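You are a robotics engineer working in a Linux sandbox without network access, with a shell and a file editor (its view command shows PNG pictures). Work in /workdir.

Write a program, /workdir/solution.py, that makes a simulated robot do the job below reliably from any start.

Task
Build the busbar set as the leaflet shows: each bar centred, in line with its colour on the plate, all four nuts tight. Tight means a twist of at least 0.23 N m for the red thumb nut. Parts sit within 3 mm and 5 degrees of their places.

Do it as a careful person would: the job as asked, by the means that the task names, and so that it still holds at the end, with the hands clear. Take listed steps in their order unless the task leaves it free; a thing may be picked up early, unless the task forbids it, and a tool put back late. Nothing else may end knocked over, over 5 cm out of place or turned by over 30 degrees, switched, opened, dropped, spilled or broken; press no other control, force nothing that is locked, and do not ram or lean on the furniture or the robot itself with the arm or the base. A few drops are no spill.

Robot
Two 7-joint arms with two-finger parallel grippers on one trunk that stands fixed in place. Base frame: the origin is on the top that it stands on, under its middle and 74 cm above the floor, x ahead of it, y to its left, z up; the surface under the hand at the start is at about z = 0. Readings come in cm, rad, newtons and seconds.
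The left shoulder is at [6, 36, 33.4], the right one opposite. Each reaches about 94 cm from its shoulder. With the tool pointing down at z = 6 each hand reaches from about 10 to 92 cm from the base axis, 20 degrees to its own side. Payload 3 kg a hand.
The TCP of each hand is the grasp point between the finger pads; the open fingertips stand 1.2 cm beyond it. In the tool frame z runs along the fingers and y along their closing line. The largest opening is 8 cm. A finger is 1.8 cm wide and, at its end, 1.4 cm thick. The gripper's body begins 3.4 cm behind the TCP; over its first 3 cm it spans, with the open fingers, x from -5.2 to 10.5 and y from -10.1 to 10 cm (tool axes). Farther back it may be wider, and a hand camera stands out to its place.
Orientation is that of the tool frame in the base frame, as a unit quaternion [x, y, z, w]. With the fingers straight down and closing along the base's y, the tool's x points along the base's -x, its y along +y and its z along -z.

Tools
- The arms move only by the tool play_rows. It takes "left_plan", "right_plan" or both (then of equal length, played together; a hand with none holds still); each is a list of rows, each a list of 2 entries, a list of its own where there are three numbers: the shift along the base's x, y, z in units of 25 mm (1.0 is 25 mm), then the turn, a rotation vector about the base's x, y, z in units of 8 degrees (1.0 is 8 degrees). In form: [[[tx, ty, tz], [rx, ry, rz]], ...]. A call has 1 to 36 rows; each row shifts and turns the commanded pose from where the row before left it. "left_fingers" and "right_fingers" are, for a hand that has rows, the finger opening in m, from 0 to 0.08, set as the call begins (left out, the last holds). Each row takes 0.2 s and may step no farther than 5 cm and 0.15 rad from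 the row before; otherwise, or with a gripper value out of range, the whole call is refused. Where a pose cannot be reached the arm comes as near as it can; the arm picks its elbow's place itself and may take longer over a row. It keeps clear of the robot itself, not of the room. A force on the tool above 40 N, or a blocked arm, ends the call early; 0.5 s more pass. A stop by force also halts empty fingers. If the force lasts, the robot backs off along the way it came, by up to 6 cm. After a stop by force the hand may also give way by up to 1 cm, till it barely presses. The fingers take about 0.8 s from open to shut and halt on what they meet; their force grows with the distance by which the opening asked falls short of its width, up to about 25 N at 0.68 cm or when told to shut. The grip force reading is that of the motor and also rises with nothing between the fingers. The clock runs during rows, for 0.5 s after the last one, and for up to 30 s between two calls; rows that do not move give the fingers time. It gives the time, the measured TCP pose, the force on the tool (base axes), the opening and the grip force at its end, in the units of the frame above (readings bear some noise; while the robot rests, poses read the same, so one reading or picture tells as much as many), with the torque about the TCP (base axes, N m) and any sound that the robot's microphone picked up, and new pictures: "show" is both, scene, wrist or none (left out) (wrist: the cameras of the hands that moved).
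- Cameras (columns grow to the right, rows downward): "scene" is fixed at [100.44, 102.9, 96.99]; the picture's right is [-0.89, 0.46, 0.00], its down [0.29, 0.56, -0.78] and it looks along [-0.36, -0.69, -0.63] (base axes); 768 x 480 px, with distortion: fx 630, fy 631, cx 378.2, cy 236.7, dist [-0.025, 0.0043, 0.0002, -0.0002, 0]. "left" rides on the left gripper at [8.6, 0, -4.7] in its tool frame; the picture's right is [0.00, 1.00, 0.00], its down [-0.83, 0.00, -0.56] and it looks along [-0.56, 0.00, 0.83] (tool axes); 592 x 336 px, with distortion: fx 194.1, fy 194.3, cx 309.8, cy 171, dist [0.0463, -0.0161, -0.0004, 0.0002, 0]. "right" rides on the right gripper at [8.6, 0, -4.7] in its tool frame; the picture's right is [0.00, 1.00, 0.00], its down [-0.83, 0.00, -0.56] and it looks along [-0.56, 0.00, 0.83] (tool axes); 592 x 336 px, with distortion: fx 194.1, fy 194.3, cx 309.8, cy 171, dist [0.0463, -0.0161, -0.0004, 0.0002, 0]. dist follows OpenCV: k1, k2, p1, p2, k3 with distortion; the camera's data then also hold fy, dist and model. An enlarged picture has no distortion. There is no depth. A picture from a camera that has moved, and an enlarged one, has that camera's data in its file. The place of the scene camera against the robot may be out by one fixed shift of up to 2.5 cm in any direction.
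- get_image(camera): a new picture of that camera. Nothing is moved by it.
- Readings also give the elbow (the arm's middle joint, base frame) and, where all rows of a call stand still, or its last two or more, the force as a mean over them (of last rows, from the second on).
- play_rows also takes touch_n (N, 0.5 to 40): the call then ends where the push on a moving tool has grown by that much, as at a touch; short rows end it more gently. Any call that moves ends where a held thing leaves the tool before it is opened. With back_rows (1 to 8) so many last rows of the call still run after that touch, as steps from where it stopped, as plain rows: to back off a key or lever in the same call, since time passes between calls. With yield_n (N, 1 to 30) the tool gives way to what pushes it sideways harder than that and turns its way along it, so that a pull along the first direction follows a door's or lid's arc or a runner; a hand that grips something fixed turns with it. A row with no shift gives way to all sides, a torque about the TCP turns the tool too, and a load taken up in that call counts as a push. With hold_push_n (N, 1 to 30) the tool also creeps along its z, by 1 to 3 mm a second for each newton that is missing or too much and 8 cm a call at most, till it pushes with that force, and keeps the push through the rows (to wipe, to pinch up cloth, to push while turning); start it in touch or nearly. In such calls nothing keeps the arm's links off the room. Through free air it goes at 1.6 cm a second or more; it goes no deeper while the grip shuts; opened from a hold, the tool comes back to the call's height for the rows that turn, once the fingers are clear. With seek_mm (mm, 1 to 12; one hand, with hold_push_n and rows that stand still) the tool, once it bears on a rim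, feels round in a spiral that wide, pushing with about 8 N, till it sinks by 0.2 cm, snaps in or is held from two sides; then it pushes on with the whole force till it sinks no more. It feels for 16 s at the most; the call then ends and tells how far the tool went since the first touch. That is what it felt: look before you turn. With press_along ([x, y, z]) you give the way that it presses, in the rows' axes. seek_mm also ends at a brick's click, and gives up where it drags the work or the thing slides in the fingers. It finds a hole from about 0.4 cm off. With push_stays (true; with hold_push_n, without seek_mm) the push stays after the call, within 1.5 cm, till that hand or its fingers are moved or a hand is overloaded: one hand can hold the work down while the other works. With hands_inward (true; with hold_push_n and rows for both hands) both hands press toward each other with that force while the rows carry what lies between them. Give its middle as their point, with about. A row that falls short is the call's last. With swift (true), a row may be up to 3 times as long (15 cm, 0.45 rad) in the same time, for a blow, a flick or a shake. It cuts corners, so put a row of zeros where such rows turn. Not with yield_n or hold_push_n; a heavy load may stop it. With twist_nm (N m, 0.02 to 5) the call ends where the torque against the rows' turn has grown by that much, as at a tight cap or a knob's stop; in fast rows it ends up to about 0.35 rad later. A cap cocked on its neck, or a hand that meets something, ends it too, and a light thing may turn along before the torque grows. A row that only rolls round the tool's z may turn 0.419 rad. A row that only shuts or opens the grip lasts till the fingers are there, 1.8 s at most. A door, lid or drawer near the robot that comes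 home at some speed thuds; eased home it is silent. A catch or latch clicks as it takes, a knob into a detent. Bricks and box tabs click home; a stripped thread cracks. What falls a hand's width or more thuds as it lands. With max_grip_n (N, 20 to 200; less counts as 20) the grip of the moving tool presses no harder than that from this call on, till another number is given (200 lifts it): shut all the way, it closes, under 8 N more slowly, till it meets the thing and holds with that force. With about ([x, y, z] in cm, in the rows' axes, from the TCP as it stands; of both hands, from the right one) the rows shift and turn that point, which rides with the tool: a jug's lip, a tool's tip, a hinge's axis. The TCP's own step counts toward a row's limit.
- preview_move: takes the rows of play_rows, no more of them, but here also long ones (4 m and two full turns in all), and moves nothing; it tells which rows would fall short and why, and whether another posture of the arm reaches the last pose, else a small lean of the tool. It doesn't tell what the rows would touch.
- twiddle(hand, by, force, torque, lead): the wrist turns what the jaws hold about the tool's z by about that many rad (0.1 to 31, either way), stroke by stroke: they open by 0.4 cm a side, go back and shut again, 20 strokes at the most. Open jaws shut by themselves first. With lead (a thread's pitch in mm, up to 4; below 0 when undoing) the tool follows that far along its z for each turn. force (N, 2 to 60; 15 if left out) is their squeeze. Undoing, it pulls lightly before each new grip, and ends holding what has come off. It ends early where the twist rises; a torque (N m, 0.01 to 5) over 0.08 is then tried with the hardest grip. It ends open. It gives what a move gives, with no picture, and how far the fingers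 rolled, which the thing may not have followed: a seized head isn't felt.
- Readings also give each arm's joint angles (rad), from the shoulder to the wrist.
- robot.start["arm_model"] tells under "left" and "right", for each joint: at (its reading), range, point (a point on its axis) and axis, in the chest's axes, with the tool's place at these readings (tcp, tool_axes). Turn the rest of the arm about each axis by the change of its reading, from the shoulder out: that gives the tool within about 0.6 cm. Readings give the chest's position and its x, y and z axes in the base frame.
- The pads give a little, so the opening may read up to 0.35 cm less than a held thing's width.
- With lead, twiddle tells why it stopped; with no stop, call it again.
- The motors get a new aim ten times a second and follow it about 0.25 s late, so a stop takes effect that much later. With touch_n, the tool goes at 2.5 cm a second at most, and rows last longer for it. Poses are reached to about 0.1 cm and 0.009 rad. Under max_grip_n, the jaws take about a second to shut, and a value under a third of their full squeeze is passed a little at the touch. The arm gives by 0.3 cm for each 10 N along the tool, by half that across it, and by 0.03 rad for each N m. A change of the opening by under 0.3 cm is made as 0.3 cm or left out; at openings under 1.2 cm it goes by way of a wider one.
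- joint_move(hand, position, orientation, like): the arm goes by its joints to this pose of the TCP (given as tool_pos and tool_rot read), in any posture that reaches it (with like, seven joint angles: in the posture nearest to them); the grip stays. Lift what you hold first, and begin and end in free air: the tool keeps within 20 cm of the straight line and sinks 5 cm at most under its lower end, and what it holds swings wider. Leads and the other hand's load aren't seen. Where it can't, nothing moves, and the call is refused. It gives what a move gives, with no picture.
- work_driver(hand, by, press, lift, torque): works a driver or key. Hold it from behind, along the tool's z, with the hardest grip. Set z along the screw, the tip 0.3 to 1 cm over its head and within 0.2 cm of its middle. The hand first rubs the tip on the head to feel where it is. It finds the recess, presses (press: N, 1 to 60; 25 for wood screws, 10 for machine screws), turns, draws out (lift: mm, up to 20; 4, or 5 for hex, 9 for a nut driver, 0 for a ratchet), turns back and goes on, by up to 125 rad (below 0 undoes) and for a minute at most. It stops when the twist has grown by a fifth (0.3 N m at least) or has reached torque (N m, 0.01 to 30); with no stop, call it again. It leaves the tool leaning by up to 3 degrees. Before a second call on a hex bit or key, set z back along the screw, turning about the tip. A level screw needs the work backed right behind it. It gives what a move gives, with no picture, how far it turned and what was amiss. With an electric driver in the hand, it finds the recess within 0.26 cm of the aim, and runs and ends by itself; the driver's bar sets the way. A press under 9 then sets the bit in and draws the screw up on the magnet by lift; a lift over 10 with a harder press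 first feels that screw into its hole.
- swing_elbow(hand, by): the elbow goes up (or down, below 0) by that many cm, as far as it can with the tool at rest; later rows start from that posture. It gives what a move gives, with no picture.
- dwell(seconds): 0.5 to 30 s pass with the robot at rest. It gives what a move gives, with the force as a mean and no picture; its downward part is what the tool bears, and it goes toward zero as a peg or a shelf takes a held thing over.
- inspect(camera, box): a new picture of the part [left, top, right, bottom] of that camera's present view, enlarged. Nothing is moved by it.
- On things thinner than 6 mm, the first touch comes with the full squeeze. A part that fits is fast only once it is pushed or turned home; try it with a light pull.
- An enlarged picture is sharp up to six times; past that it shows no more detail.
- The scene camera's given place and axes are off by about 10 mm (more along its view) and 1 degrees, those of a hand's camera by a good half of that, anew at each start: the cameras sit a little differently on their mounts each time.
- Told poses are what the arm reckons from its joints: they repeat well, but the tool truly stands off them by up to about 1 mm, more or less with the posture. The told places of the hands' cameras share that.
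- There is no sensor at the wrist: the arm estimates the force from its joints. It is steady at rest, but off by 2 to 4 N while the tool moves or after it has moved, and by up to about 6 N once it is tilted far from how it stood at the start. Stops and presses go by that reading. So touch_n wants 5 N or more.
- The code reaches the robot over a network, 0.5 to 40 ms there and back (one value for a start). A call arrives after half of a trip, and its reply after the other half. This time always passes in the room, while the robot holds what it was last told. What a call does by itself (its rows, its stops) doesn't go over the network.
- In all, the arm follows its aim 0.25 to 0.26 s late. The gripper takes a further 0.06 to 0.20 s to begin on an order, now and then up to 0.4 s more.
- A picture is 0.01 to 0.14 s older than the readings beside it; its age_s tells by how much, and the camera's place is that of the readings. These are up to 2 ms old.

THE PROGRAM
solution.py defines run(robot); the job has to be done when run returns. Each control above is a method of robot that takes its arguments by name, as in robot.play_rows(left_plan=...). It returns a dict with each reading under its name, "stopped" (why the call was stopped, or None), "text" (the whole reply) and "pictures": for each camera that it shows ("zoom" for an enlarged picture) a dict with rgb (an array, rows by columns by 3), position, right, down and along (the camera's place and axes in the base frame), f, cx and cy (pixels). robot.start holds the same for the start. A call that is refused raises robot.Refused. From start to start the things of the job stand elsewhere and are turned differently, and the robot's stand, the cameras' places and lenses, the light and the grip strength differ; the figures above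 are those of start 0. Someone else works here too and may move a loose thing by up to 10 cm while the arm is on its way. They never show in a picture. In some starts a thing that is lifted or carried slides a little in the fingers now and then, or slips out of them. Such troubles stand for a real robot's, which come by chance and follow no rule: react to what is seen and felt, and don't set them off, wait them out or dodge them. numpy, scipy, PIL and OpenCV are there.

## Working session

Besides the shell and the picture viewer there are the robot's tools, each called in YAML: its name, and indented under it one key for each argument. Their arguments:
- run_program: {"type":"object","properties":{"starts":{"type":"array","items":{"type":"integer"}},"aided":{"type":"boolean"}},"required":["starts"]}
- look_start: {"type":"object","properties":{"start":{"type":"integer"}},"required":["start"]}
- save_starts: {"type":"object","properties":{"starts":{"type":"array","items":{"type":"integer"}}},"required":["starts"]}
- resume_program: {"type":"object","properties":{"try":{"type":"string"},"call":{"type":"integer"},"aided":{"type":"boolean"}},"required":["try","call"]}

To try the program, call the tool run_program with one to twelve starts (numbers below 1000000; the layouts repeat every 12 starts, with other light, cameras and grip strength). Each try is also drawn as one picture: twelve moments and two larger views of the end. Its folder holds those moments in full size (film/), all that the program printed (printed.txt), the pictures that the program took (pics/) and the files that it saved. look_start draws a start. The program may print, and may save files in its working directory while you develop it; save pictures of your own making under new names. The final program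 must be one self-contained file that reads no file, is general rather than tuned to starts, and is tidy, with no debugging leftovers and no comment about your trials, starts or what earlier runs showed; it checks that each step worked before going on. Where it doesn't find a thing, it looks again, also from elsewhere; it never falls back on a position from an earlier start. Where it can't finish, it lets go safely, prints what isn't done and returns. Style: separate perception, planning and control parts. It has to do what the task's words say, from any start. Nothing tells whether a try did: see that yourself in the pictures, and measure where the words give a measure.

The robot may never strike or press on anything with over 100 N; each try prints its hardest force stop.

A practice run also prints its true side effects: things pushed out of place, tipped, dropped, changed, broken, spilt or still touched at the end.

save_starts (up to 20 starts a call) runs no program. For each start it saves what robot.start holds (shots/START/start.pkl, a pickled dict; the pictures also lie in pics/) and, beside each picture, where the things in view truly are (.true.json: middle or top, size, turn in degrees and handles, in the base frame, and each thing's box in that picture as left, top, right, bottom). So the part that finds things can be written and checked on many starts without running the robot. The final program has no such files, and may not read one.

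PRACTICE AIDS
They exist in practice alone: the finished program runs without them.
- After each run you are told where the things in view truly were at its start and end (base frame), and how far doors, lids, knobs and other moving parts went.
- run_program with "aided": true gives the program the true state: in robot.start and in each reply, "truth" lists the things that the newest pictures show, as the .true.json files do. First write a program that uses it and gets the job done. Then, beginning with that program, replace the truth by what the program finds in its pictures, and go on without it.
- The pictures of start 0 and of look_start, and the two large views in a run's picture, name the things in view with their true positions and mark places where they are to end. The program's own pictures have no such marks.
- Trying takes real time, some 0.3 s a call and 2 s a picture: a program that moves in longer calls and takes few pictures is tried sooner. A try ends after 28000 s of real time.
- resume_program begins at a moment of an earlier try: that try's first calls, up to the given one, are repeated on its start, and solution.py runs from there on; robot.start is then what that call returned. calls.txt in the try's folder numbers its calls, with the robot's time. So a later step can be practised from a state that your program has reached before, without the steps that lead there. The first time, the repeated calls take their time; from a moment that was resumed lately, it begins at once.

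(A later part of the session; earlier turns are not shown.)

View /workdir/tmp/m.png

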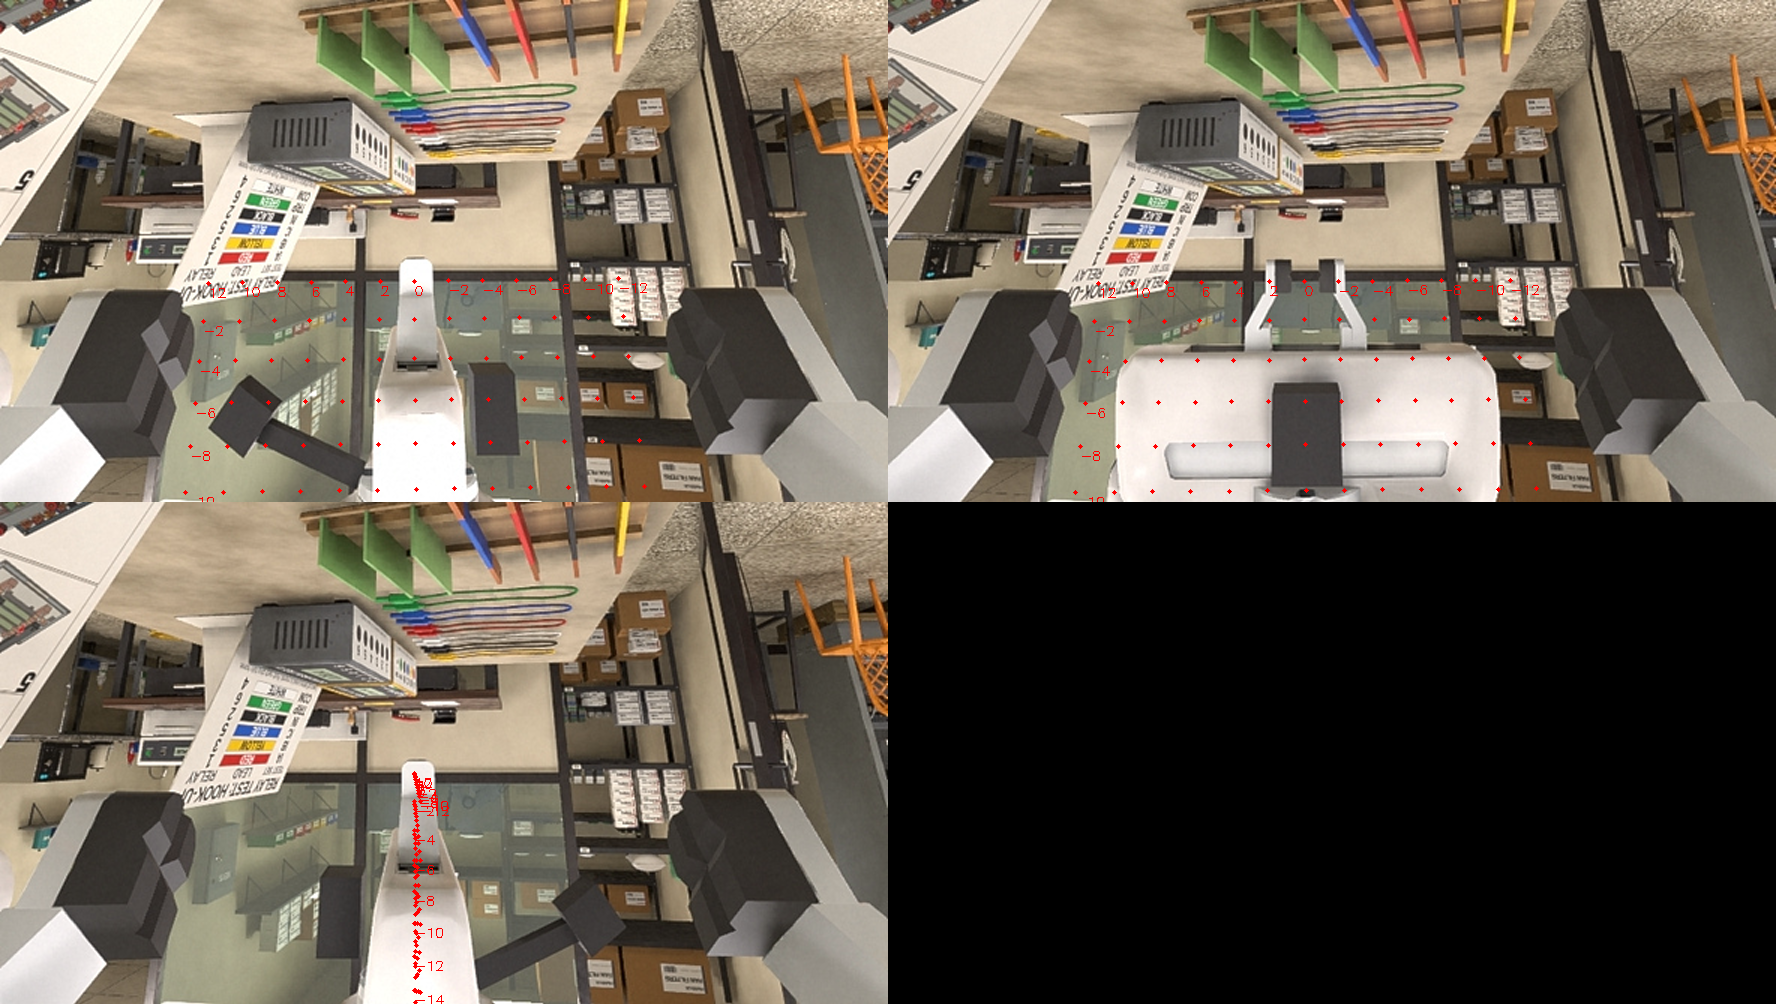

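```bash
cd /workdir && wc -l src/*.py && cat src/a_geometry.py
```

```text
leaflet: leans 29.5 deg, ~41.5 wide, foot >=4.8 from rear studs (hand clears at nut height by ~1); clamps near it in layouts 4,6,8 -> grip at x=-5.3. tmp/leaf.pkl has per-layout plane; tmp/vw.py RUN n n.. draws views to tmp/m.png
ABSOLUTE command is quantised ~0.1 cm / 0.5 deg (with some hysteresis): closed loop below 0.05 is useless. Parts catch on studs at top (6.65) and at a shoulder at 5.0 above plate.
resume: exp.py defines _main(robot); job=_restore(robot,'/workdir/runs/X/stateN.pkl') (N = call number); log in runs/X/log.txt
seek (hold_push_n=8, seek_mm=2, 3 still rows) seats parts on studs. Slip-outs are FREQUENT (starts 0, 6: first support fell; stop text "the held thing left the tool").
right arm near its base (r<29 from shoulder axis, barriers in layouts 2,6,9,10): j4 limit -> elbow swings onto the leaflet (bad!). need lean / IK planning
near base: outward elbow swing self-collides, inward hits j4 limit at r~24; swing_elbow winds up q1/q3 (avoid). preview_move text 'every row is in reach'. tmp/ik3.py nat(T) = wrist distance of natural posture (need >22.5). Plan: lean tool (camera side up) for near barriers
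  333 src/a_geometry.py
  330 src/b_perception.py
  131 src/c_control.py
  121 src/d_planning.py
  256 src/e_job.py
   90 src/z_debug.py
 1261 total
"""Builds the busbar set of the leaflet on its jig.

Parts of this file: geometry (poses and part models), perception (edge models fitted to the hand
cameras' pictures), control (arm moves), planning (seats and grasps) and the job itself.
Lengths are in cm and angles in degrees, but for twists (6-vectors), whose turn is in rad.
"""
import itertools
from collections import namedtuple

import cv2
import numpy as np
from scipy.optimize import least_squares
from scipy.spatial.transform import Rotation

# ======================================================================================
# Geometry
# ======================================================================================

X, Y, Z = np.eye(3)


def pose(xyz=(0, 0, 0), yaw=0.0, pitch=0.0, roll=0.0):
    """A 4 x 4 pose."""
    return frame(xyz, Rotation.from_euler("ZYX", [yaw, pitch, roll], degrees=True).as_matrix())


def frame(xyz, axes):
    result = np.eye(4)
    result[:3, :3], result[:3, 3] = axes, xyz
    return result


def inverse(p):
    return frame(-p[:3, :3].T @ p[:3, 3], p[:3, :3].T)


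def twist(v):
    return frame(v[:3], Rotation.from_rotvec(v[3:]).as_matrix())


def untwist(p):
    return np.r_[p[:3, 3], Rotation.from_matrix(p[:3, :3]).as_rotvec()]


def spread(xyz, degrees):
    """Six uncertainties or ranges, as a twist."""
    return np.r_[xyz, np.radians(degrees)].astype(float)


def carry(p, points):
    return np.asarray(points, float) @ p[:3, :3].T + p[:3, 3]


def raised(p, dz):
    return pose((0, 0, dz)) @ p


def gap(a, b):
    """Distance and angle between two poses."""
    d = untwist(inverse(a) @ b)
    return np.linalg.norm(d[:3]), np.degrees(np.linalg.norm(d[3:]))


def heading(p):
    return np.degrees(np.arctan2(p[1, 0], p[0, 0]))


def wrap(angle, period=360.0):
    return (angle + period / 2) % period - period / 2


def unit(v):
    return v / np.maximum(np.linalg.norm(v, axis=-1, keepdims=True), 1e-9)


Box = namedtuple("Box", "pose half")


def box_between(low, high):
    low, high = np.minimum(low, high), np.maximum(low, high)
    return Box(pose((low + high) / 2), (high - low) / 2)


def placed_boxes(boxes, p, margin=0.0):
    return [Box(p @ b.pose, b.half + margin) for b in boxes]


def hidden(points, eye, boxes):
    """Which points have one of the boxes between them and the eye."""
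    result = np.zeros(len(points), bool)
    for box in boxes:
        into = inverse(box.pose)
        start = carry(into, points)
        ray = carry(into, eye) - start
        ray[np.abs(ray) < 1e-9] = 1e-9
        a, b = (-box.half - start) / ray, (box.half - start) / ray
        enter, leave = np.minimum(a, b).max(1), np.maximum(a, b).min(1)
        result |= (enter < leave) & (leave > 0) & (enter < 1)
    return result


def separation(a, b):
    """How far apart two boxes are at least; below zero they overlap."""
    axes_a, axes_b = a.pose[:3, :3].T, b.pose[:3, :3].T
    crossed = np.cross(axes_a[:, None], axes_b[None]).reshape(-1, 3)
    axes = np.vstack([axes_a, axes_b, unit(crossed[np.linalg.norm(crossed, axis=1) > 0.05])])
    apart = np.abs(axes @ (a.pose[:3, 3] - b.pose[:3, 3]))
    return (apart - np.abs(axes @ axes_a.T) @ a.half - np.abs(axes @ axes_b.T) @ b.half).max()


def clearance(boxes, obstacles):
    near = [(a, b) for a in boxes for b in obstacles
            if np.linalg.norm(a.pose[:3, 3] - b.pose[:3, 3])
            < np.linalg.norm(a.half) + np.linalg.norm(b.half) + 3]
    return min([separation(a, b) for a, b in near] + [3.0])


class Shape:
    """A part's model: points along its edges, and boxes for what is opaque (solids), what is
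    coloured (paint) and what a hand can run into (bulk).

    The frame has its origin in the middle of the underside, x along the length and z up.
    """

    def __init__(self, name, size):
        self.name, self.size = name, np.array(size, float)
        self.edges = np.zeros((0, 13))      # point, direction, two face normals, weight
        self.posts, self.solids, self.paint = [], [], []
        self.bulk = [Box(pose(size[2] / 2 * Z), self.size / 2)]

    def line(self, a, b, face, other_face=None, weight=1.0, spacing=0.4):
        a, b = np.array(a, float), np.array(b, float)
        count = max(3, round(np.linalg.norm(b - a) / spacing))
        along = (np.arange(count)[:, None] + 0.75) / (count + 0.5)
        rest = np.r_[unit(b - a), unit(face), unit(face if other_face is None else other_face), weight]
        self.edges = np.vstack([self.edges, np.c_[a + along * (b - a), np.tile(rest, (count, 1))]])

    def ring(self, centre, radius, normal=Z, weight=1.0, count=16):
        first = np.cross(normal, X) if abs(normal[0]) < 0.5 else np.cross(normal, Y)
        angle = np.arange(count)[:, None] * 2 * np.pi / count
        out = np.cos(angle) * first + np.sin(angle) * np.cross(normal, first)
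        rest = np.tile(np.r_[normal, normal, weight], (count, 1))
        self.edges = np.vstack([self.edges, np.c_[centre + radius * out, np.cross(normal, out), rest]])

    def rectangle(self, centre, half_x, half_y, weight=1.0, spacing=0.4):
        """The outline of a flat mark that faces up."""
        for side in (-1, 1):
            self.line(centre + side * half_y * Y - half_x * X, centre + side * half_y * Y + half_x * X,
                      Z, None, weight, spacing)
            self.line(centre + side * half_x * X - half_y * Y, centre + side * half_x * X + half_y * Y,
                      Z, None, weight, spacing)

    def block(self, low, high, weights=(1, 1, 1), spacing=0.4):
        """A solid box with its twelve edges; the weights are for the edges along x, y and z."""
        box = box_between(low, high)
        self.solids.append(box)
        for axis, weight in enumerate(weights):
            along, first, second = np.roll(np.eye(3), -axis, axis=0)
            for a, b in itertools.product((-first, first), (-second, second)) if weight else ():
                middle = box.pose[:3, 3] + (a + b) * box.half
                self.line(middle - along * box.half, middle + along * box.half, a, b, weight, spacing)
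        return box

    def colour(self, name, low, high):
        self.paint.append((name, box_between(low, high)))

    def outline(self, eye):
        """Points, directions and weights of the edges that an eye (in this frame) can see."""
        sight = unit(eye - self.edges[:, :3])
        facing = np.maximum((sight * self.edges[:, 6:9]).sum(1), (sight * self.edges[:, 9:12]).sum(1))
        rows = [self.edges[facing > 0.12][:, [0, 1, 2, 3, 4, 5, 12]]]
        for x, y, radius, low, high in self.posts:
            to_eye = eye[:2] - (x, y)
            distance = np.linalg.norm(to_eye)
            if distance < 1.5 * radius:
                continue
            heights = np.linspace(low, high, max(3, round((high - low) / 0.35)))
            for side in (-1, 1):
                angle = np.arctan2(to_eye[1], to_eye[0]) + side * np.arccos(radius / distance)
                foot = (x + radius * np.cos(angle), y + radius * np.sin(angle), 0)
                rows.append(np.c_[foot + heights[:, None] * Z, np.tile([0, 0, 1, 1], (len(heights), 1))])
        rows = np.vstack(rows)
        rows = rows[~hidden(rows[:, :3], eye, placed_boxes(self.solids, np.eye(4), -0.04))]
        return rows[:, :3], rows[:, 3:6], rows[:, 6]

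    def swatches(self, eye):
        """Colour names and points on the coloured faces that an eye (in this frame) can see."""
        names, points = [], []
        for name, box in self.paint:
            centre = box.pose[:3, 3]
            for axis in range(3):
                face = centre + np.eye(3)[axis] * box.half * np.sign(eye[axis] - centre[axis])
                if box.half[axis - 1] * box.half[axis - 2] == 0 or \
                        unit(eye - face)[axis] * np.sign(eye[axis] - centre[axis]) < 0.3:
                    continue
                counts = np.where(np.arange(3) == axis, 1, np.clip(np.round(box.half * 1.6), 1, 12))
                steps = [(np.arange(n) + 0.5) / n * 2 - 1 for n in counts]
                grid = face + np.array(list(itertools.product(*steps))) * box.half
                points.append(grid)
                names += [name] * len(grid)
        return np.array(names), np.vstack(points) if points else np.zeros((0, 3))


# The set's measures. Heights on the jig count from the top of its plate.
PLATE_HEIGHT = 1.3
PITCH = 3.4
LANES = (np.arange(4) - 1.5) * PITCH
STUD_X, STUD_Y, STUD_TOP = 7.5, 8.5, 6.65
STUDS = [(a * STUD_X, b * STUD_Y) for b in (-1, 1) for a in (-1, 1)]
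PATCH_Y = -14.0
BAR_COLOURS = ("red", "yellow", "blue", "black")
BAR_SEAT, BARRIER_SEAT, CLAMP_SEAT, SHROUD_SEAT, NUT_SEAT = 1.8, 0.5, 3.0, 5.0, 5.4
RACK_SEAT = 0.8


def jig_shape():
    jig = Shape("jig", (22.6, 33.0, 0))
    jig.rectangle(np.zeros(3), 9.6, 14.9, spacing=0.7)
    jig.rectangle(-0.7 * Z, 11.3, 16.5, weight=0.3, spacing=1.4)
    jig.solids.append(box_between((-9.6, -14.9, -1.3), (9.6, 14.9, 0)))
    for x in LANES:
        for y, half_x, half_y in ((PATCH_Y, 1.2, 0.9), (13.95, 0.8, 0.95)):
            jig.rectangle(np.array([x, y, 0]), half_x, half_y)
            jig.colour("mark", (x - half_x, y - half_y, 0), (x + half_x, y + half_y, 0))
    for y in (-5, 5):
        jig.block((-4.5, y - 0.6, 0), (4.5, y + 0.6, 1.4), (0.6, 0.6, 0), spacing=0.6)
        jig.colour("black", (-4.5, y - 0.6, 1.4), (4.5, y + 0.6, 1.4))
    for x, y in STUDS:
        jig.posts += [(x, y, 0.385, 0.4, 5.0), (x, y, 0.396, 5.4, 6.4)]
        jig.ring(np.array([x, y, STUD_TOP]), 0.3, weight=0.5, count=10)
        jig.solids.append(box_between((x - 0.3, y - 0.3, 0), (x + 0.3, y + 0.3, STUD_TOP)))
    jig.bulk = jig.solids + [box_between((-11.3, -16.5, -1.3), (11.3, 16.5, -0.7))]
    return jig


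def beam_shape(name, height, colour, slots_up):
    """A support or a clamp: a beam with a hole at each end and four slots across it."""
    beam = Shape(name, (17.6, 2.8, height))
    beam.block((-8.8, -1.4, 0), (8.8, 1.4, height), (1, 2, 1))
    beam.colour(colour, (-8.8, -1.4, 0), (8.8, 1.4, height))
    up, mouth = (Z, height) if slots_up else (-Z, 0.0)
    for side in (-1, 1):
        beam.ring(np.array([side * STUD_X, 0, height]), 0.455, weight=2)
        beam.ring(np.array([side * STUD_X, 0, 0]), 0.455, -Z, weight=2)
        for x in LANES:
            lip = np.array([x + side * 0.29, 0, mouth]) - 0.1 * up
            beam.line(lip - 1.4 * Y, lip + 1.4 * Y, up - side * X, -side * X, weight=0.5)
            for wall in (-1, 1):
                lip = np.array([x + side * 0.29, wall * 1.4, mouth])
                beam.line(lip - 0.1 * up, lip - 0.8 * up, wall * Y, weight=0.5)
    return beam


def bar_shape(colour):
    bar = Shape(colour + " bar", (26.0, 0.5, 2.0))
    bar.block((-13, -0.255, 0), (13, 0.255, 2.0), (1, 2, 1))
    bar.colour(colour, (-6.75, -0.255, 0), (6.75, 0.255, 2.0))
    for x, side in itertools.product((-6.75, 6.75), (-1, 1)):
        bar.line((x, -0.2, 1 + side), (x, 0.2, 1 + side), side * Z, weight=5)
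        bar.line((x, side * 0.255, 0), (x, side * 0.255, 2), side * Y, weight=2)
    return bar


def barrier_shape():
    barrier = Shape("barrier", (13.2, 0.3, 4.5))
    barrier.block((-6.6, -0.155, 0), (6.6, 0.155, 4.5), (1, 3, 1), spacing=0.3)
    barrier.colour("green", (-6.6, -0.155, 0), (6.6, 0.155, 4.5))
    return barrier


def shroud_shape():
    shroud = Shape("shroud", (20.4, 17.6, 2.4))
    shroud.rectangle(0.38 * Z, 10.2, 8.8, weight=0.2, spacing=1.0)
    shroud.solids.append(box_between((-3, -0.8, 0.4), (3, 0.8, 2.2)))
    shroud.bulk = shroud.solids + [box_between((-10.2, -8.8, 0), (10.2, 8.8, 0.4))]
    shroud.colour("yellow", (-2.8, -0.6, 2.4), (2.8, 0.6, 2.4))
    for side in (-1, 1):
        shroud.rectangle(np.array([0, side * 7.2, 0.43]), 4.5, 1.0)
        shroud.colour("yellow", (-4.5, side * 6.2, 0.43), (4.5, side * 8.2, 0.43))
        shroud.line((-2.7, side * 0.8, 2.2), (2.7, side * 0.8, 2.2), Z + side * Y, weight=0.7)
        shroud.line((side * 3, -0.6, 2.2), (side * 3, 0.6, 2.2), Z + side * X, weight=0.7)
        for end in (-1, 1):
            shroud.ring(np.array([end * STUD_Y, side * STUD_X, 0.38]), 0.5, weight=0.2, count=12)
    return shroud


def nut_shape():
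    nut = Shape("nut", (2.9, 2.9, 1.6))
    for face, normal in ((1.6, Z), (0.0, -Z)):
        nut.ring(face * Z + 0.04 * normal, 0.43, normal, count=24)
        nut.ring(face * Z + 0.04 * normal, 0.56, normal, count=24)
        nut.ring(face * Z, 1.4, normal, weight=0.4, count=36)
    nut.solids.append(box_between((-1.0, -1.0, 0), (1.0, 1.0, 1.6)))
    for x, y in (X[:2], Y[:2]):
        nut.colour("red", (0.65 * x - 0.6 * y, 0.65 * y - 0.6 * x, 1.6), (1.3 * x + 0.6 * y, 1.3 * y + 0.6 * x, 1.6))
        nut.colour("red", (-0.65 * x - 0.6 * y, -0.65 * y - 0.6 * x, 1.6), (0.6 * y - 1.3 * x, 0.6 * x - 1.3 * y, 1.6))
    return nut


def leaflet_shape():
    """The leaflet's board, which leans back towards +y, with its ruled lines."""
    leaflet = Shape("leaflet", (41.6, 0, 0))
    board = pose(roll=60.5)
    lines = [((-20.8, y), (20.8, y)) for y in (0.7, 10.15, 18.8, 27.3)]
    lines += [((x, 0.7), (x, 27.3)) for x in (-20.8, 0, 20.8)]
    lines += [((x, 1.7), (x, 8.65)) for x in (5.05, 15.05)] + [((5.05, y), (15.05, y)) for y in (1.7, 8.65)]
    for a, b in lines:
        leaflet.line(carry(board, (*a, 0)), carry(board, (*b, 0)), board[:3, 2], spacing=1.0,
                     weight=3 if 5 < a[0] < 16 else 1)
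    leaflet.solids = leaflet.bulk = [Box(board @ pose((0, 16, -3)), np.array([20.8, 16, 3]))]
    return leaflet


JIG, LEAFLET = jig_shape(), leaflet_shape()
SUPPORT = beam_shape("support", 2.6, "red", True)
CLAMP = beam_shape("clamp", 2.0, "grey", False)
BARS = {colour: bar_shape(colour) for colour in BAR_COLOURS}
BARRIER, SHROUD, NUT = barrier_shape(), shroud_shape(), nut_shape()


def finger_boxes(opening):
    """The two fingers in the tool's frame: the tip of each, and its thicker root."""
    inner = opening / 2
    return [box_between((-half_x, side * (inner + near), top), (half_x, side * (inner + far), end))
            for side in (-1, 1)
            for half_x, near, far, top, end in ((0.95, 0.0, 1.45, -0.7, 1.2), (1.1, 0.3, 2.7, -5.0, -0.7))]



def hand_boxes(opening):
    """The fingers, the rail that they run on, and the wrist with its camera."""
    return finger_boxes(opening) + [box_between((-2.8, -10.3, -12), (2.8, 10.3, -3.5)),
                                    box_between((-5.2, -4.0, -12), (10.5, 4.0, -3.4))]
```

```bash
cd /workdir && cat src/b_perception.py
```

```text
# ======================================================================================
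# Perception
# ======================================================================================

# What a fit gave: the pose, the share of the visible edges that the picture bears out, the share of
# the coloured faces that have their colour, how much of the part was in view, and the pose's error.
Fit = namedtuple("Fit", "pose quality colour seen error")

DIRECTIONS = 8


def ramp(value, zero, one):
    return np.clip((value - zero) / (one - zero), 0, 1)


class View:
    """A picture without distortion, with the place of its camera."""

    def __init__(self, picture, mount, balance, blockers=()):
        axes = np.array([picture[k] for k in ("right", "down", "along")], float).T
        self.told = frame(picture["position"], Rotation.from_matrix(axes).as_matrix())
        self.camera = self.told @ mount
        self.focal, self.centre = picture["f"], np.array([picture["cx"], picture["cy"]])
        self.image = cv2.GaussianBlur((picture["rgb"] * balance).astype(np.float32), (0, 0), 0.8)
        self.size = np.array(self.image.shape[1::-1])
        self.blockers = list(blockers)
        self.slopes = [cv2.Sobel(self.image, cv2.CV_32F, *d, scale=0.125) for d in ((1, 0), (0, 1))]
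        self.noise = max(0.7, float(np.percentile(np.linalg.norm(self.slopes[0][::2, ::2], axis=2), 40)))
        self.cache = {}

    @property
    def eye(self):
        return self.camera[:3, 3]

    def project(self, points):
        """Pixels and depths of points of the base frame."""
        local = carry(inverse(self.camera), points)
        depth = np.maximum(local[..., 2], 1e-3)
        return self.centre + self.focal * local[..., :2] / depth[..., None], depth

    def contains(self, pixels, border=3):
        return ((pixels > border) & (pixels < self.size - 1 - border)).all(-1)

    def sample(self, pixels, image=None):
        pixels = pixels.astype(np.float32)
        return cv2.remap(self.image if image is None else image, pixels[..., 0], pixels[..., 1],
                         cv2.INTER_LINEAR)

    def colour_map(self, name):
        """For each pixel, from 0 to 1, how well it has the named colour."""
        if "hsv" not in self.cache:
            self.cache["hsv"] = cv2.split(cv2.cvtColor(self.image / 255, cv2.COLOR_RGB2HSV))
        hue, saturation, value = self.cache["hsv"]

        def tint(middle, width, least):
            return ramp(np.abs(wrap(hue - middle)), 1.6 * width, width) * ramp(saturation, 0.6 * least, least) \
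                * ramp(value, 0.08, 0.16)

        makers = {
            "red": lambda: tint(3, 13, 0.35),
            "yellow": lambda: tint(52, 11, 0.55),
            "green": lambda: tint(100, 27, 0.22),
            "blue": lambda: tint(222, 25, 0.42),
            "black": lambda: ramp(value / np.percentile(value, 65), 0.55, 0.4) * ramp(saturation, 0.55, 0.35),
            "grey": lambda: np.maximum(ramp(saturation, 0.16, 0.08), tint(225, 45, 0.01) * ramp(saturation, 0.4, 0.3))
            * ramp(value, 0.12, 0.2),
            "mark": lambda: np.max([self.colour_map(c) for c in BAR_COLOURS], axis=0),
        }
        if name not in self.cache:
            self.cache[name] = makers[name]().astype(np.float32)
        return self.cache[name]

    def edge_maps(self, radius):
        """For each direction of an edge's normal, from 0 to 1, how clear an edge lies within the radius."""
        if radius not in self.cache:
            if radius:
                kernel = np.ones((2 * radius + 1,) * 2, np.uint8)
                maps = [cv2.blur(cv2.dilate(m, kernel), kernel.shape) for m in self.edge_maps(0)]
            else:
                angles = np.arange(DIRECTIONS) * np.pi / DIRECTIONS
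                across = [np.linalg.norm(float(np.cos(a)) * self.slopes[0] + float(np.sin(a)) * self.slopes[1], axis=2)
                          for a in angles]
                clear = [np.maximum(across[k] - across[k - DIRECTIONS // 2] - self.noise, 0)
                         for k in range(DIRECTIONS)]
                maps = [c / (c + 5 * self.noise) for c in clear]
            self.cache[radius] = np.array(maps, np.float32)
        return self.cache[radius]

    def edges_of(self, shape, p, blockers):
        """The shape's visible edge points (in its own frame), their normals in the picture, their
        weights, and the share of its outline that they make up."""
        points, directions, weights = shape.outline(carry(inverse(p), self.eye))
        world = carry(p, points)
        pixels, depth = self.project(world)
        along = self.project(carry(p, points + 0.01 * directions))[0] - pixels
        keep = self.contains(pixels) & (depth > 1) & ~hidden(world, self.eye, self.blockers + list(blockers))
        keep &= np.linalg.norm(along, axis=1) > 0.15 * 0.01 * self.focal / depth
        normals = unit(along[keep])[:, ::-1] * (-1, 1)
        return points[keep], normals, weights[keep], weights[keep].sum() / max(weights.sum(), 1e-9)

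    def swatches_of(self, shape, p, blockers):
        names, points = shape.swatches(carry(inverse(p), self.eye))
        world = carry(p, points)
        keep = self.contains(self.project(world)[0]) & ~hidden(world, self.eye, self.blockers + list(blockers))
        return names[keep], points[keep]

    def colour_share(self, names, world):
        pixels = np.round(self.project(world)[0]).astype(int).clip(0, self.size - 1)
        return float(np.mean([self.colour_map(n)[v, u] for n, (u, v) in zip(names, pixels)] or [0]))

    def nearest_edges(self, pixels, normals, reach):
        """How far along each normal the picture's edge lies, and whether there is one within reach."""
        steps = np.arange(-int(2 * reach.max()) - 3, int(2 * reach.max()) + 4) / 2
        line = pixels[:, None] + steps[None, :, None] * normals[:, None]
        sideways = 1.3 * normals[:, None, ::-1] * (-1, 1)
        profile = sum(self.sample(line + k * sideways) for k in (-1, 0, 1)) / 3
        slope = np.linalg.norm(profile[:, 2:] - profile[:, :-2], axis=2)
        before, here, after = slope[:, :-2], slope[:, 1:-1], slope[:, 2:]
        offset = steps[2:-2] + 0.25 * (before - after) / np.minimum(before - 2 * here + after, -1e-6)
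        peak = (here > before) & (here >= after) & (here > 1.8 * self.noise) & (np.abs(offset) <= reach[:, None])
        merit = np.where(peak, here / (1 + (1.5 * offset / reach[:, None]) ** 2), 0)
        rows, best = np.arange(len(pixels)), merit.argmax(1)
        return np.where(merit[rows, best] > 0, offset[rows, best], 0), merit[rows, best] > 0


def search(view, shape, p, span, step, blockers=(), about=(0, 0, 0)):
    """The pose on a grid round p (span and step: twists about a point of the part) that fits best."""
    points, normals, weights, _ = view.edges_of(shape, p, blockers)
    if len(points) < 12:
        return p
    thin = slice(None, None, len(points) // 260 + 1)
    points, normals, weights = points[thin], normals[thin], weights[thin]
    names, spots = (part[::2] for part in view.swatches_of(shape, p, blockers))
    colours = sorted(set(names))
    layer = np.r_[np.round(np.arctan2(normals[:, 1], normals[:, 0]) / np.pi * DIRECTIONS) % DIRECTIONS,
                  [DIRECTIONS + colours.index(n) for n in names]].astype(int)
    weights = np.r_[weights / weights.sum(), np.full(len(spots), 0.3 / max(len(spots), 1))]
    points = np.vstack([points, spots]) - about
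    pivot = p @ pose(about)
    depth = np.median(view.project(carry(pivot, points))[1])
    moving = span > 0
    for _ in range(2):
        ranges = [np.arange(-round(s / d), round(s / d) + 1) * d if s else [0.0] for s, d in zip(span, step)]
        grid = np.array(list(itertools.product(*ranges)))
        moved = points @ Rotation.from_rotvec(grid[:, 3:]).as_matrix().transpose(0, 2, 1) + grid[:, None, :3]
        pixels = np.round(view.project(carry(pivot, moved))[0]).clip(-1, view.size).astype(int)
        radius = int(np.clip(round(0.45 * step[:3][moving[:3]].max() * view.focal / depth), 0, 6))
        maps = np.concatenate([view.edge_maps(radius)] + [view.colour_map(c)[None] for c in colours])
        inside = pixels.clip(0, view.size - 1)
        values = np.where((inside == pixels).all(-1), maps[layer, inside[..., 1], inside[..., 0]], 0.2)
        pivot = pivot @ twist(grid[(values @ weights).argmax()])
        span, step = np.where(moving, step, 0), step / 3
    return pivot @ inverse(pose(about))


def refine(views, shape, p, doubt, blockers=(), prior=None, reaches=(3.5, 2.5, 2.0, 2.0)):
    """Fits the shape's edges to those of the pictures. doubt: how far it may be from the prior pose."""
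    prior = p if prior is None else prior
    for reach in reaches:
        found, seen = [], []
        for view in views:
            points, normals, weights, share = view.edges_of(shape, p, blockers)
            if len(points) < 8:
                continue
            pixels, depth = view.project(carry(p, points))
            grain = np.hypot(1, 0.02 * view.focal / depth)
            offset, hit = view.nearest_edges(pixels, normals, reach * grain)
            found.append((view, points, normals, weights, pixels + offset[:, None] * normals, hit, grain))
            seen.append(share)
        if not found:
            return Fit(p, 0.0, 0.0, 0.0, doubt)
        for _ in range(3):
            information = np.diag(doubt ** -2.0)
            pull = -untwist(inverse(prior) @ p) / doubt ** 2
            agreed = total = 0.0
            for view, points, normals, weights, targets, hit, grain in found:
                pixels, depth = view.project(carry(p, points))
                miss = ((pixels - targets) * normals).sum(1) / grain
                slope = np.c_[view.focal * normals, -((pixels - view.centre) * normals).sum(1)]
                slope = slope / (depth * grain)[:, None] @ view.camera[:3, :3].T @ p[:3, :3]
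                jacobian = np.c_[slope, np.cross(points, slope)]
                trust = hit * weights / (1 + (miss / (0.25 * reach)) ** 2)
                information += jacobian.T @ (trust[:, None] * jacobian)
                pull -= jacobian.T @ (trust * miss)
                agreed += weights @ (hit & (np.abs(miss) < 0.9))
                total += weights.sum()
            p = p @ twist(np.linalg.solve(information, pull))
    names, spots = views[0].swatches_of(shape, p, blockers)
    return Fit(p, agreed / total, views[0].colour_share(names, carry(p, spots)), max(seen),
               np.sqrt(np.diag(np.linalg.inv(information))))


def coloured_places(view, shape, rest, middle, radius, count):
    """Poses, best first, at which the colours of a shape that lies like `rest` show from above."""
    boxes = [(name, rest @ box.pose, np.abs(rest[:3, :3]) @ box.half) for name, box in shape.paint]
    height = np.median([p[2, 3] + half[2] for _, p, half in boxes])
    extent = max(np.linalg.norm(np.abs(p[:2, 3]) + half[:2]) for _, p, half in boxes) + 1.5
    cell = 0.4 if shape is JIG else 0.25
    half_kernel, half_map = round(extent / cell), round((radius + extent) / cell)
    cells = np.stack(np.meshgrid(*[np.arange(-half_map, half_map + 1) * cell] * 2), -1)
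    pixels = view.project(np.dstack([cells + middle[:2], np.full(cells.shape[:2], height)]))[0]
    maps = {name: view.sample(pixels.clip(-9, 2000), view.colour_map(name)) for name, _, _ in boxes}
    crop = slice(half_map - half_kernel, half_map + half_kernel + 1)
    best, best_yaw = np.zeros(cells.shape[:2], np.float32), np.zeros(cells.shape[:2])
    for yaw in np.arange(0, 180, 5.0) if shape is not NUT else (0.0,):
        local = cells[crop, crop] @ pose(yaw=yaw)[:2, :2]
        score = 0
        for name, image in maps.items():
            outside = np.min([(np.abs(local - p[:2, 3]) - half[:2]).max(-1) for n, p, half in boxes if n == name], 0)
            inner, band = ramp(outside, cell, -cell / 2), (outside > 0.4) & (outside < 1.4)
            kernel = inner / inner.sum() - 0.6 * band / band.sum()
            score = score + cv2.filter2D(image, -1, kernel.astype(np.float32), borderType=cv2.BORDER_CONSTANT)
        score = score / len(maps)
        best_yaw[score > best] = yaw
        best = np.maximum(best, score)
    best[np.linalg.norm(cells, axis=-1) > radius] = 0
    places = []
    while len(places) < count and best.max() > 0.15:
        at = np.unravel_index(best.argmax(), best.shape)
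        places.append(pose(np.r_[cells[at] + middle[:2], 0], best_yaw[at]) @ rest)
        local = np.abs((cells - cells[at]) @ pose(yaw=best_yaw[at])[:2, :2])
        best[(local[..., 0] < max(2.2, 0.5 * extent)) & (local[..., 1] < 2.2)] = 0
    return places


def level_twist(p, shift, turn):
    """A range or doubt for a part that lies flat, whichever of its axes is up: a shift in the plane
    and a turn about the vertical."""
    up = np.round(np.abs(p[2, :3]))
    return spread(shift * (1 - up), turn * up)


def fit_lying(view, shape, p, span, blockers=()):
    """Fits a part that lies on a level surface within `span` cm of the pose p."""
    turn = 0 if shape is NUT and abs(p[2, 2]) > 0.5 else min(6.0, 4 * span)
    p = search(view, shape, p, level_twist(p, span, turn), spread([span / 8] * 3, [max(turn, 1) / 3] * 3), blockers)
    return refine([view], shape, p, spread([0.1] * 3, [0.3] * 3) + level_twist(p, 3, 3 * turn), blockers)


def fit_held(view, shape, p, tcp):
    """Fits a part between the fingers. The pads fix three of its freedoms; in the others it may have slid."""
    doubt = spread((0.3, 0.07, 0.15), (0.5, 1.0, 0.5))
    slid = search(view, shape, p, spread((1.5, 0, 1.05), (0, 16, 0)), spread([0.15] * 3, [2] * 3),
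                  about=carry(inverse(p), tcp))
    stayed, slid = refine([view], shape, p, doubt), refine([view], shape, slid, doubt)
    return slid if merit(slid) > merit(stayed) + 0.03 else stayed


def merit(fit):
    return fit.quality * min(1.0, fit.colour / 0.7) * min(1.0, fit.seen / 0.6)


def locate(view, shape, rest, middle, radius, blockers=(), count=6):
    """Fits, best first, of the parts of this shape that lie like `rest` within the radius."""
    fits = [fit_lying(view, shape, p, 1.0 if shape is NUT else 2.4, blockers)
            for p in coloured_places(view, shape, rest, np.asarray(middle, float), radius, count)]
    return distinct(shape, fits)


def distinct(shape, fits):
    """The fits, best first, without those that overlap a better one."""
    kept = []
    for fit in sorted(fits, key=merit, reverse=True):
        body = body_box(shape, fit.pose, 0.6 if shape.size[1] < 1 else -0.3)
        if all(separation(body, body_box(shape, other.pose)) > 0 for other in kept):
            kept.append(fit)
    return kept


def body_box(shape, p, margin=0.0):
    return Box(p @ pose(shape.size[2] / 2 * Z), shape.size / 2 + margin)


def corners(shape, p, margin):
    box = body_box(shape, p, margin)
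    return carry(box.pose, np.array(list(itertools.product((-1, 1), repeat=3))) * box.half)


def find_jig(view, middle):
    """The jig in a picture of a camera that is not yet calibrated; its plain patches are towards -y."""
    doubt = spread((2, 2, 1), (2, 2, 10))
    fits = []
    for p in coloured_places(view, JIG, pose(PLATE_HEIGHT * Z), np.asarray(middle, float), 25, 3):
        p = search(view, JIG, p, spread((2, 2, 0.9), (0, 0, 4)), spread((0.4, 0.4, 0.45), (1, 1, 2)))
        fits += [refine([view], JIG, p @ pose(yaw=yaw), doubt, reaches=(5, 4, 3, 2, 2)) for yaw in (0, 180)]
    return max(fits, key=merit, default=None)


def find_leaflet(view, jig):
    """The leaflet, which stands behind the jig."""
    p = search(view, LEAFLET, jig @ pose((-18, 0, -PLATE_HEIGHT), 90), spread((16, 7, 0), (0, 0, 16)),
               spread((0.7, 0.7, 0.7), (2, 2, 2)))
    return refine([view], LEAFLET, p, spread((2, 2, 0.2), (1, 0.3, 5)))


def plate_balance(view, jig):
    """Gains for the three channels that make the jig's plate grey."""
    spots = [(x, y, 0) for x in np.linspace(-8, 8, 9) for y in (-11.5, -2.5, 0, 2.5, 11.5)]
    pixels = view.project(carry(jig, spots))[0]
    colours = view.sample(pixels[view.contains(pixels)][None])[0]
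    colours = colours[np.argsort(colours.sum(1))[:max(5, len(colours) * 2 // 3)]]
    return 1 / np.median(colours / colours.mean(1, keepdims=True), axis=0)


def lane_colours(view, jig):
    """The colours of the plate's patches, lane by lane."""
    offsets = np.array([(x, y, 0) for x in (-0.6, 0, 0.6) for y in (-0.4, 0, 0.4)])
    share = {(colour, x): view.colour_share([colour] * len(offsets), carry(jig, offsets + (x, PATCH_Y, 0)))
             for colour in BAR_COLOURS for x in LANES}
    return max(itertools.permutations(BAR_COLOURS), key=lambda order: sum(share[k] for k in zip(order, LANES)))


def solve_mount(sightings, jig):
    """The camera's true place against its told one, and the jig's pose.

    sightings: pairs of the camera's told pose and the jig's pose in the camera's frame.
    """
    def unpack(x):
        return twist(x[:6]), pose((x[6], x[7], PLATE_HEIGHT), x[8], x[9], x[10])

    def misses(x):
        mount, where = unpack(x)
        each = [untwist(inverse(where) @ told @ mount @ seen) / spread([0.03] * 3, [0.1] * 3)
                for told, seen in sightings]
        return np.concatenate(each + [x[:6] / spread([0.6] * 3, [1.0] * 3), x[9:] / 0.1])

    solved = least_squares(misses, np.r_[np.zeros(6), jig[:2, 3], heading(jig), 0, 0], loss="soft_l1")
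    return (*unpack(solved.x), float(np.sqrt(np.mean(solved.fun ** 2))))
```

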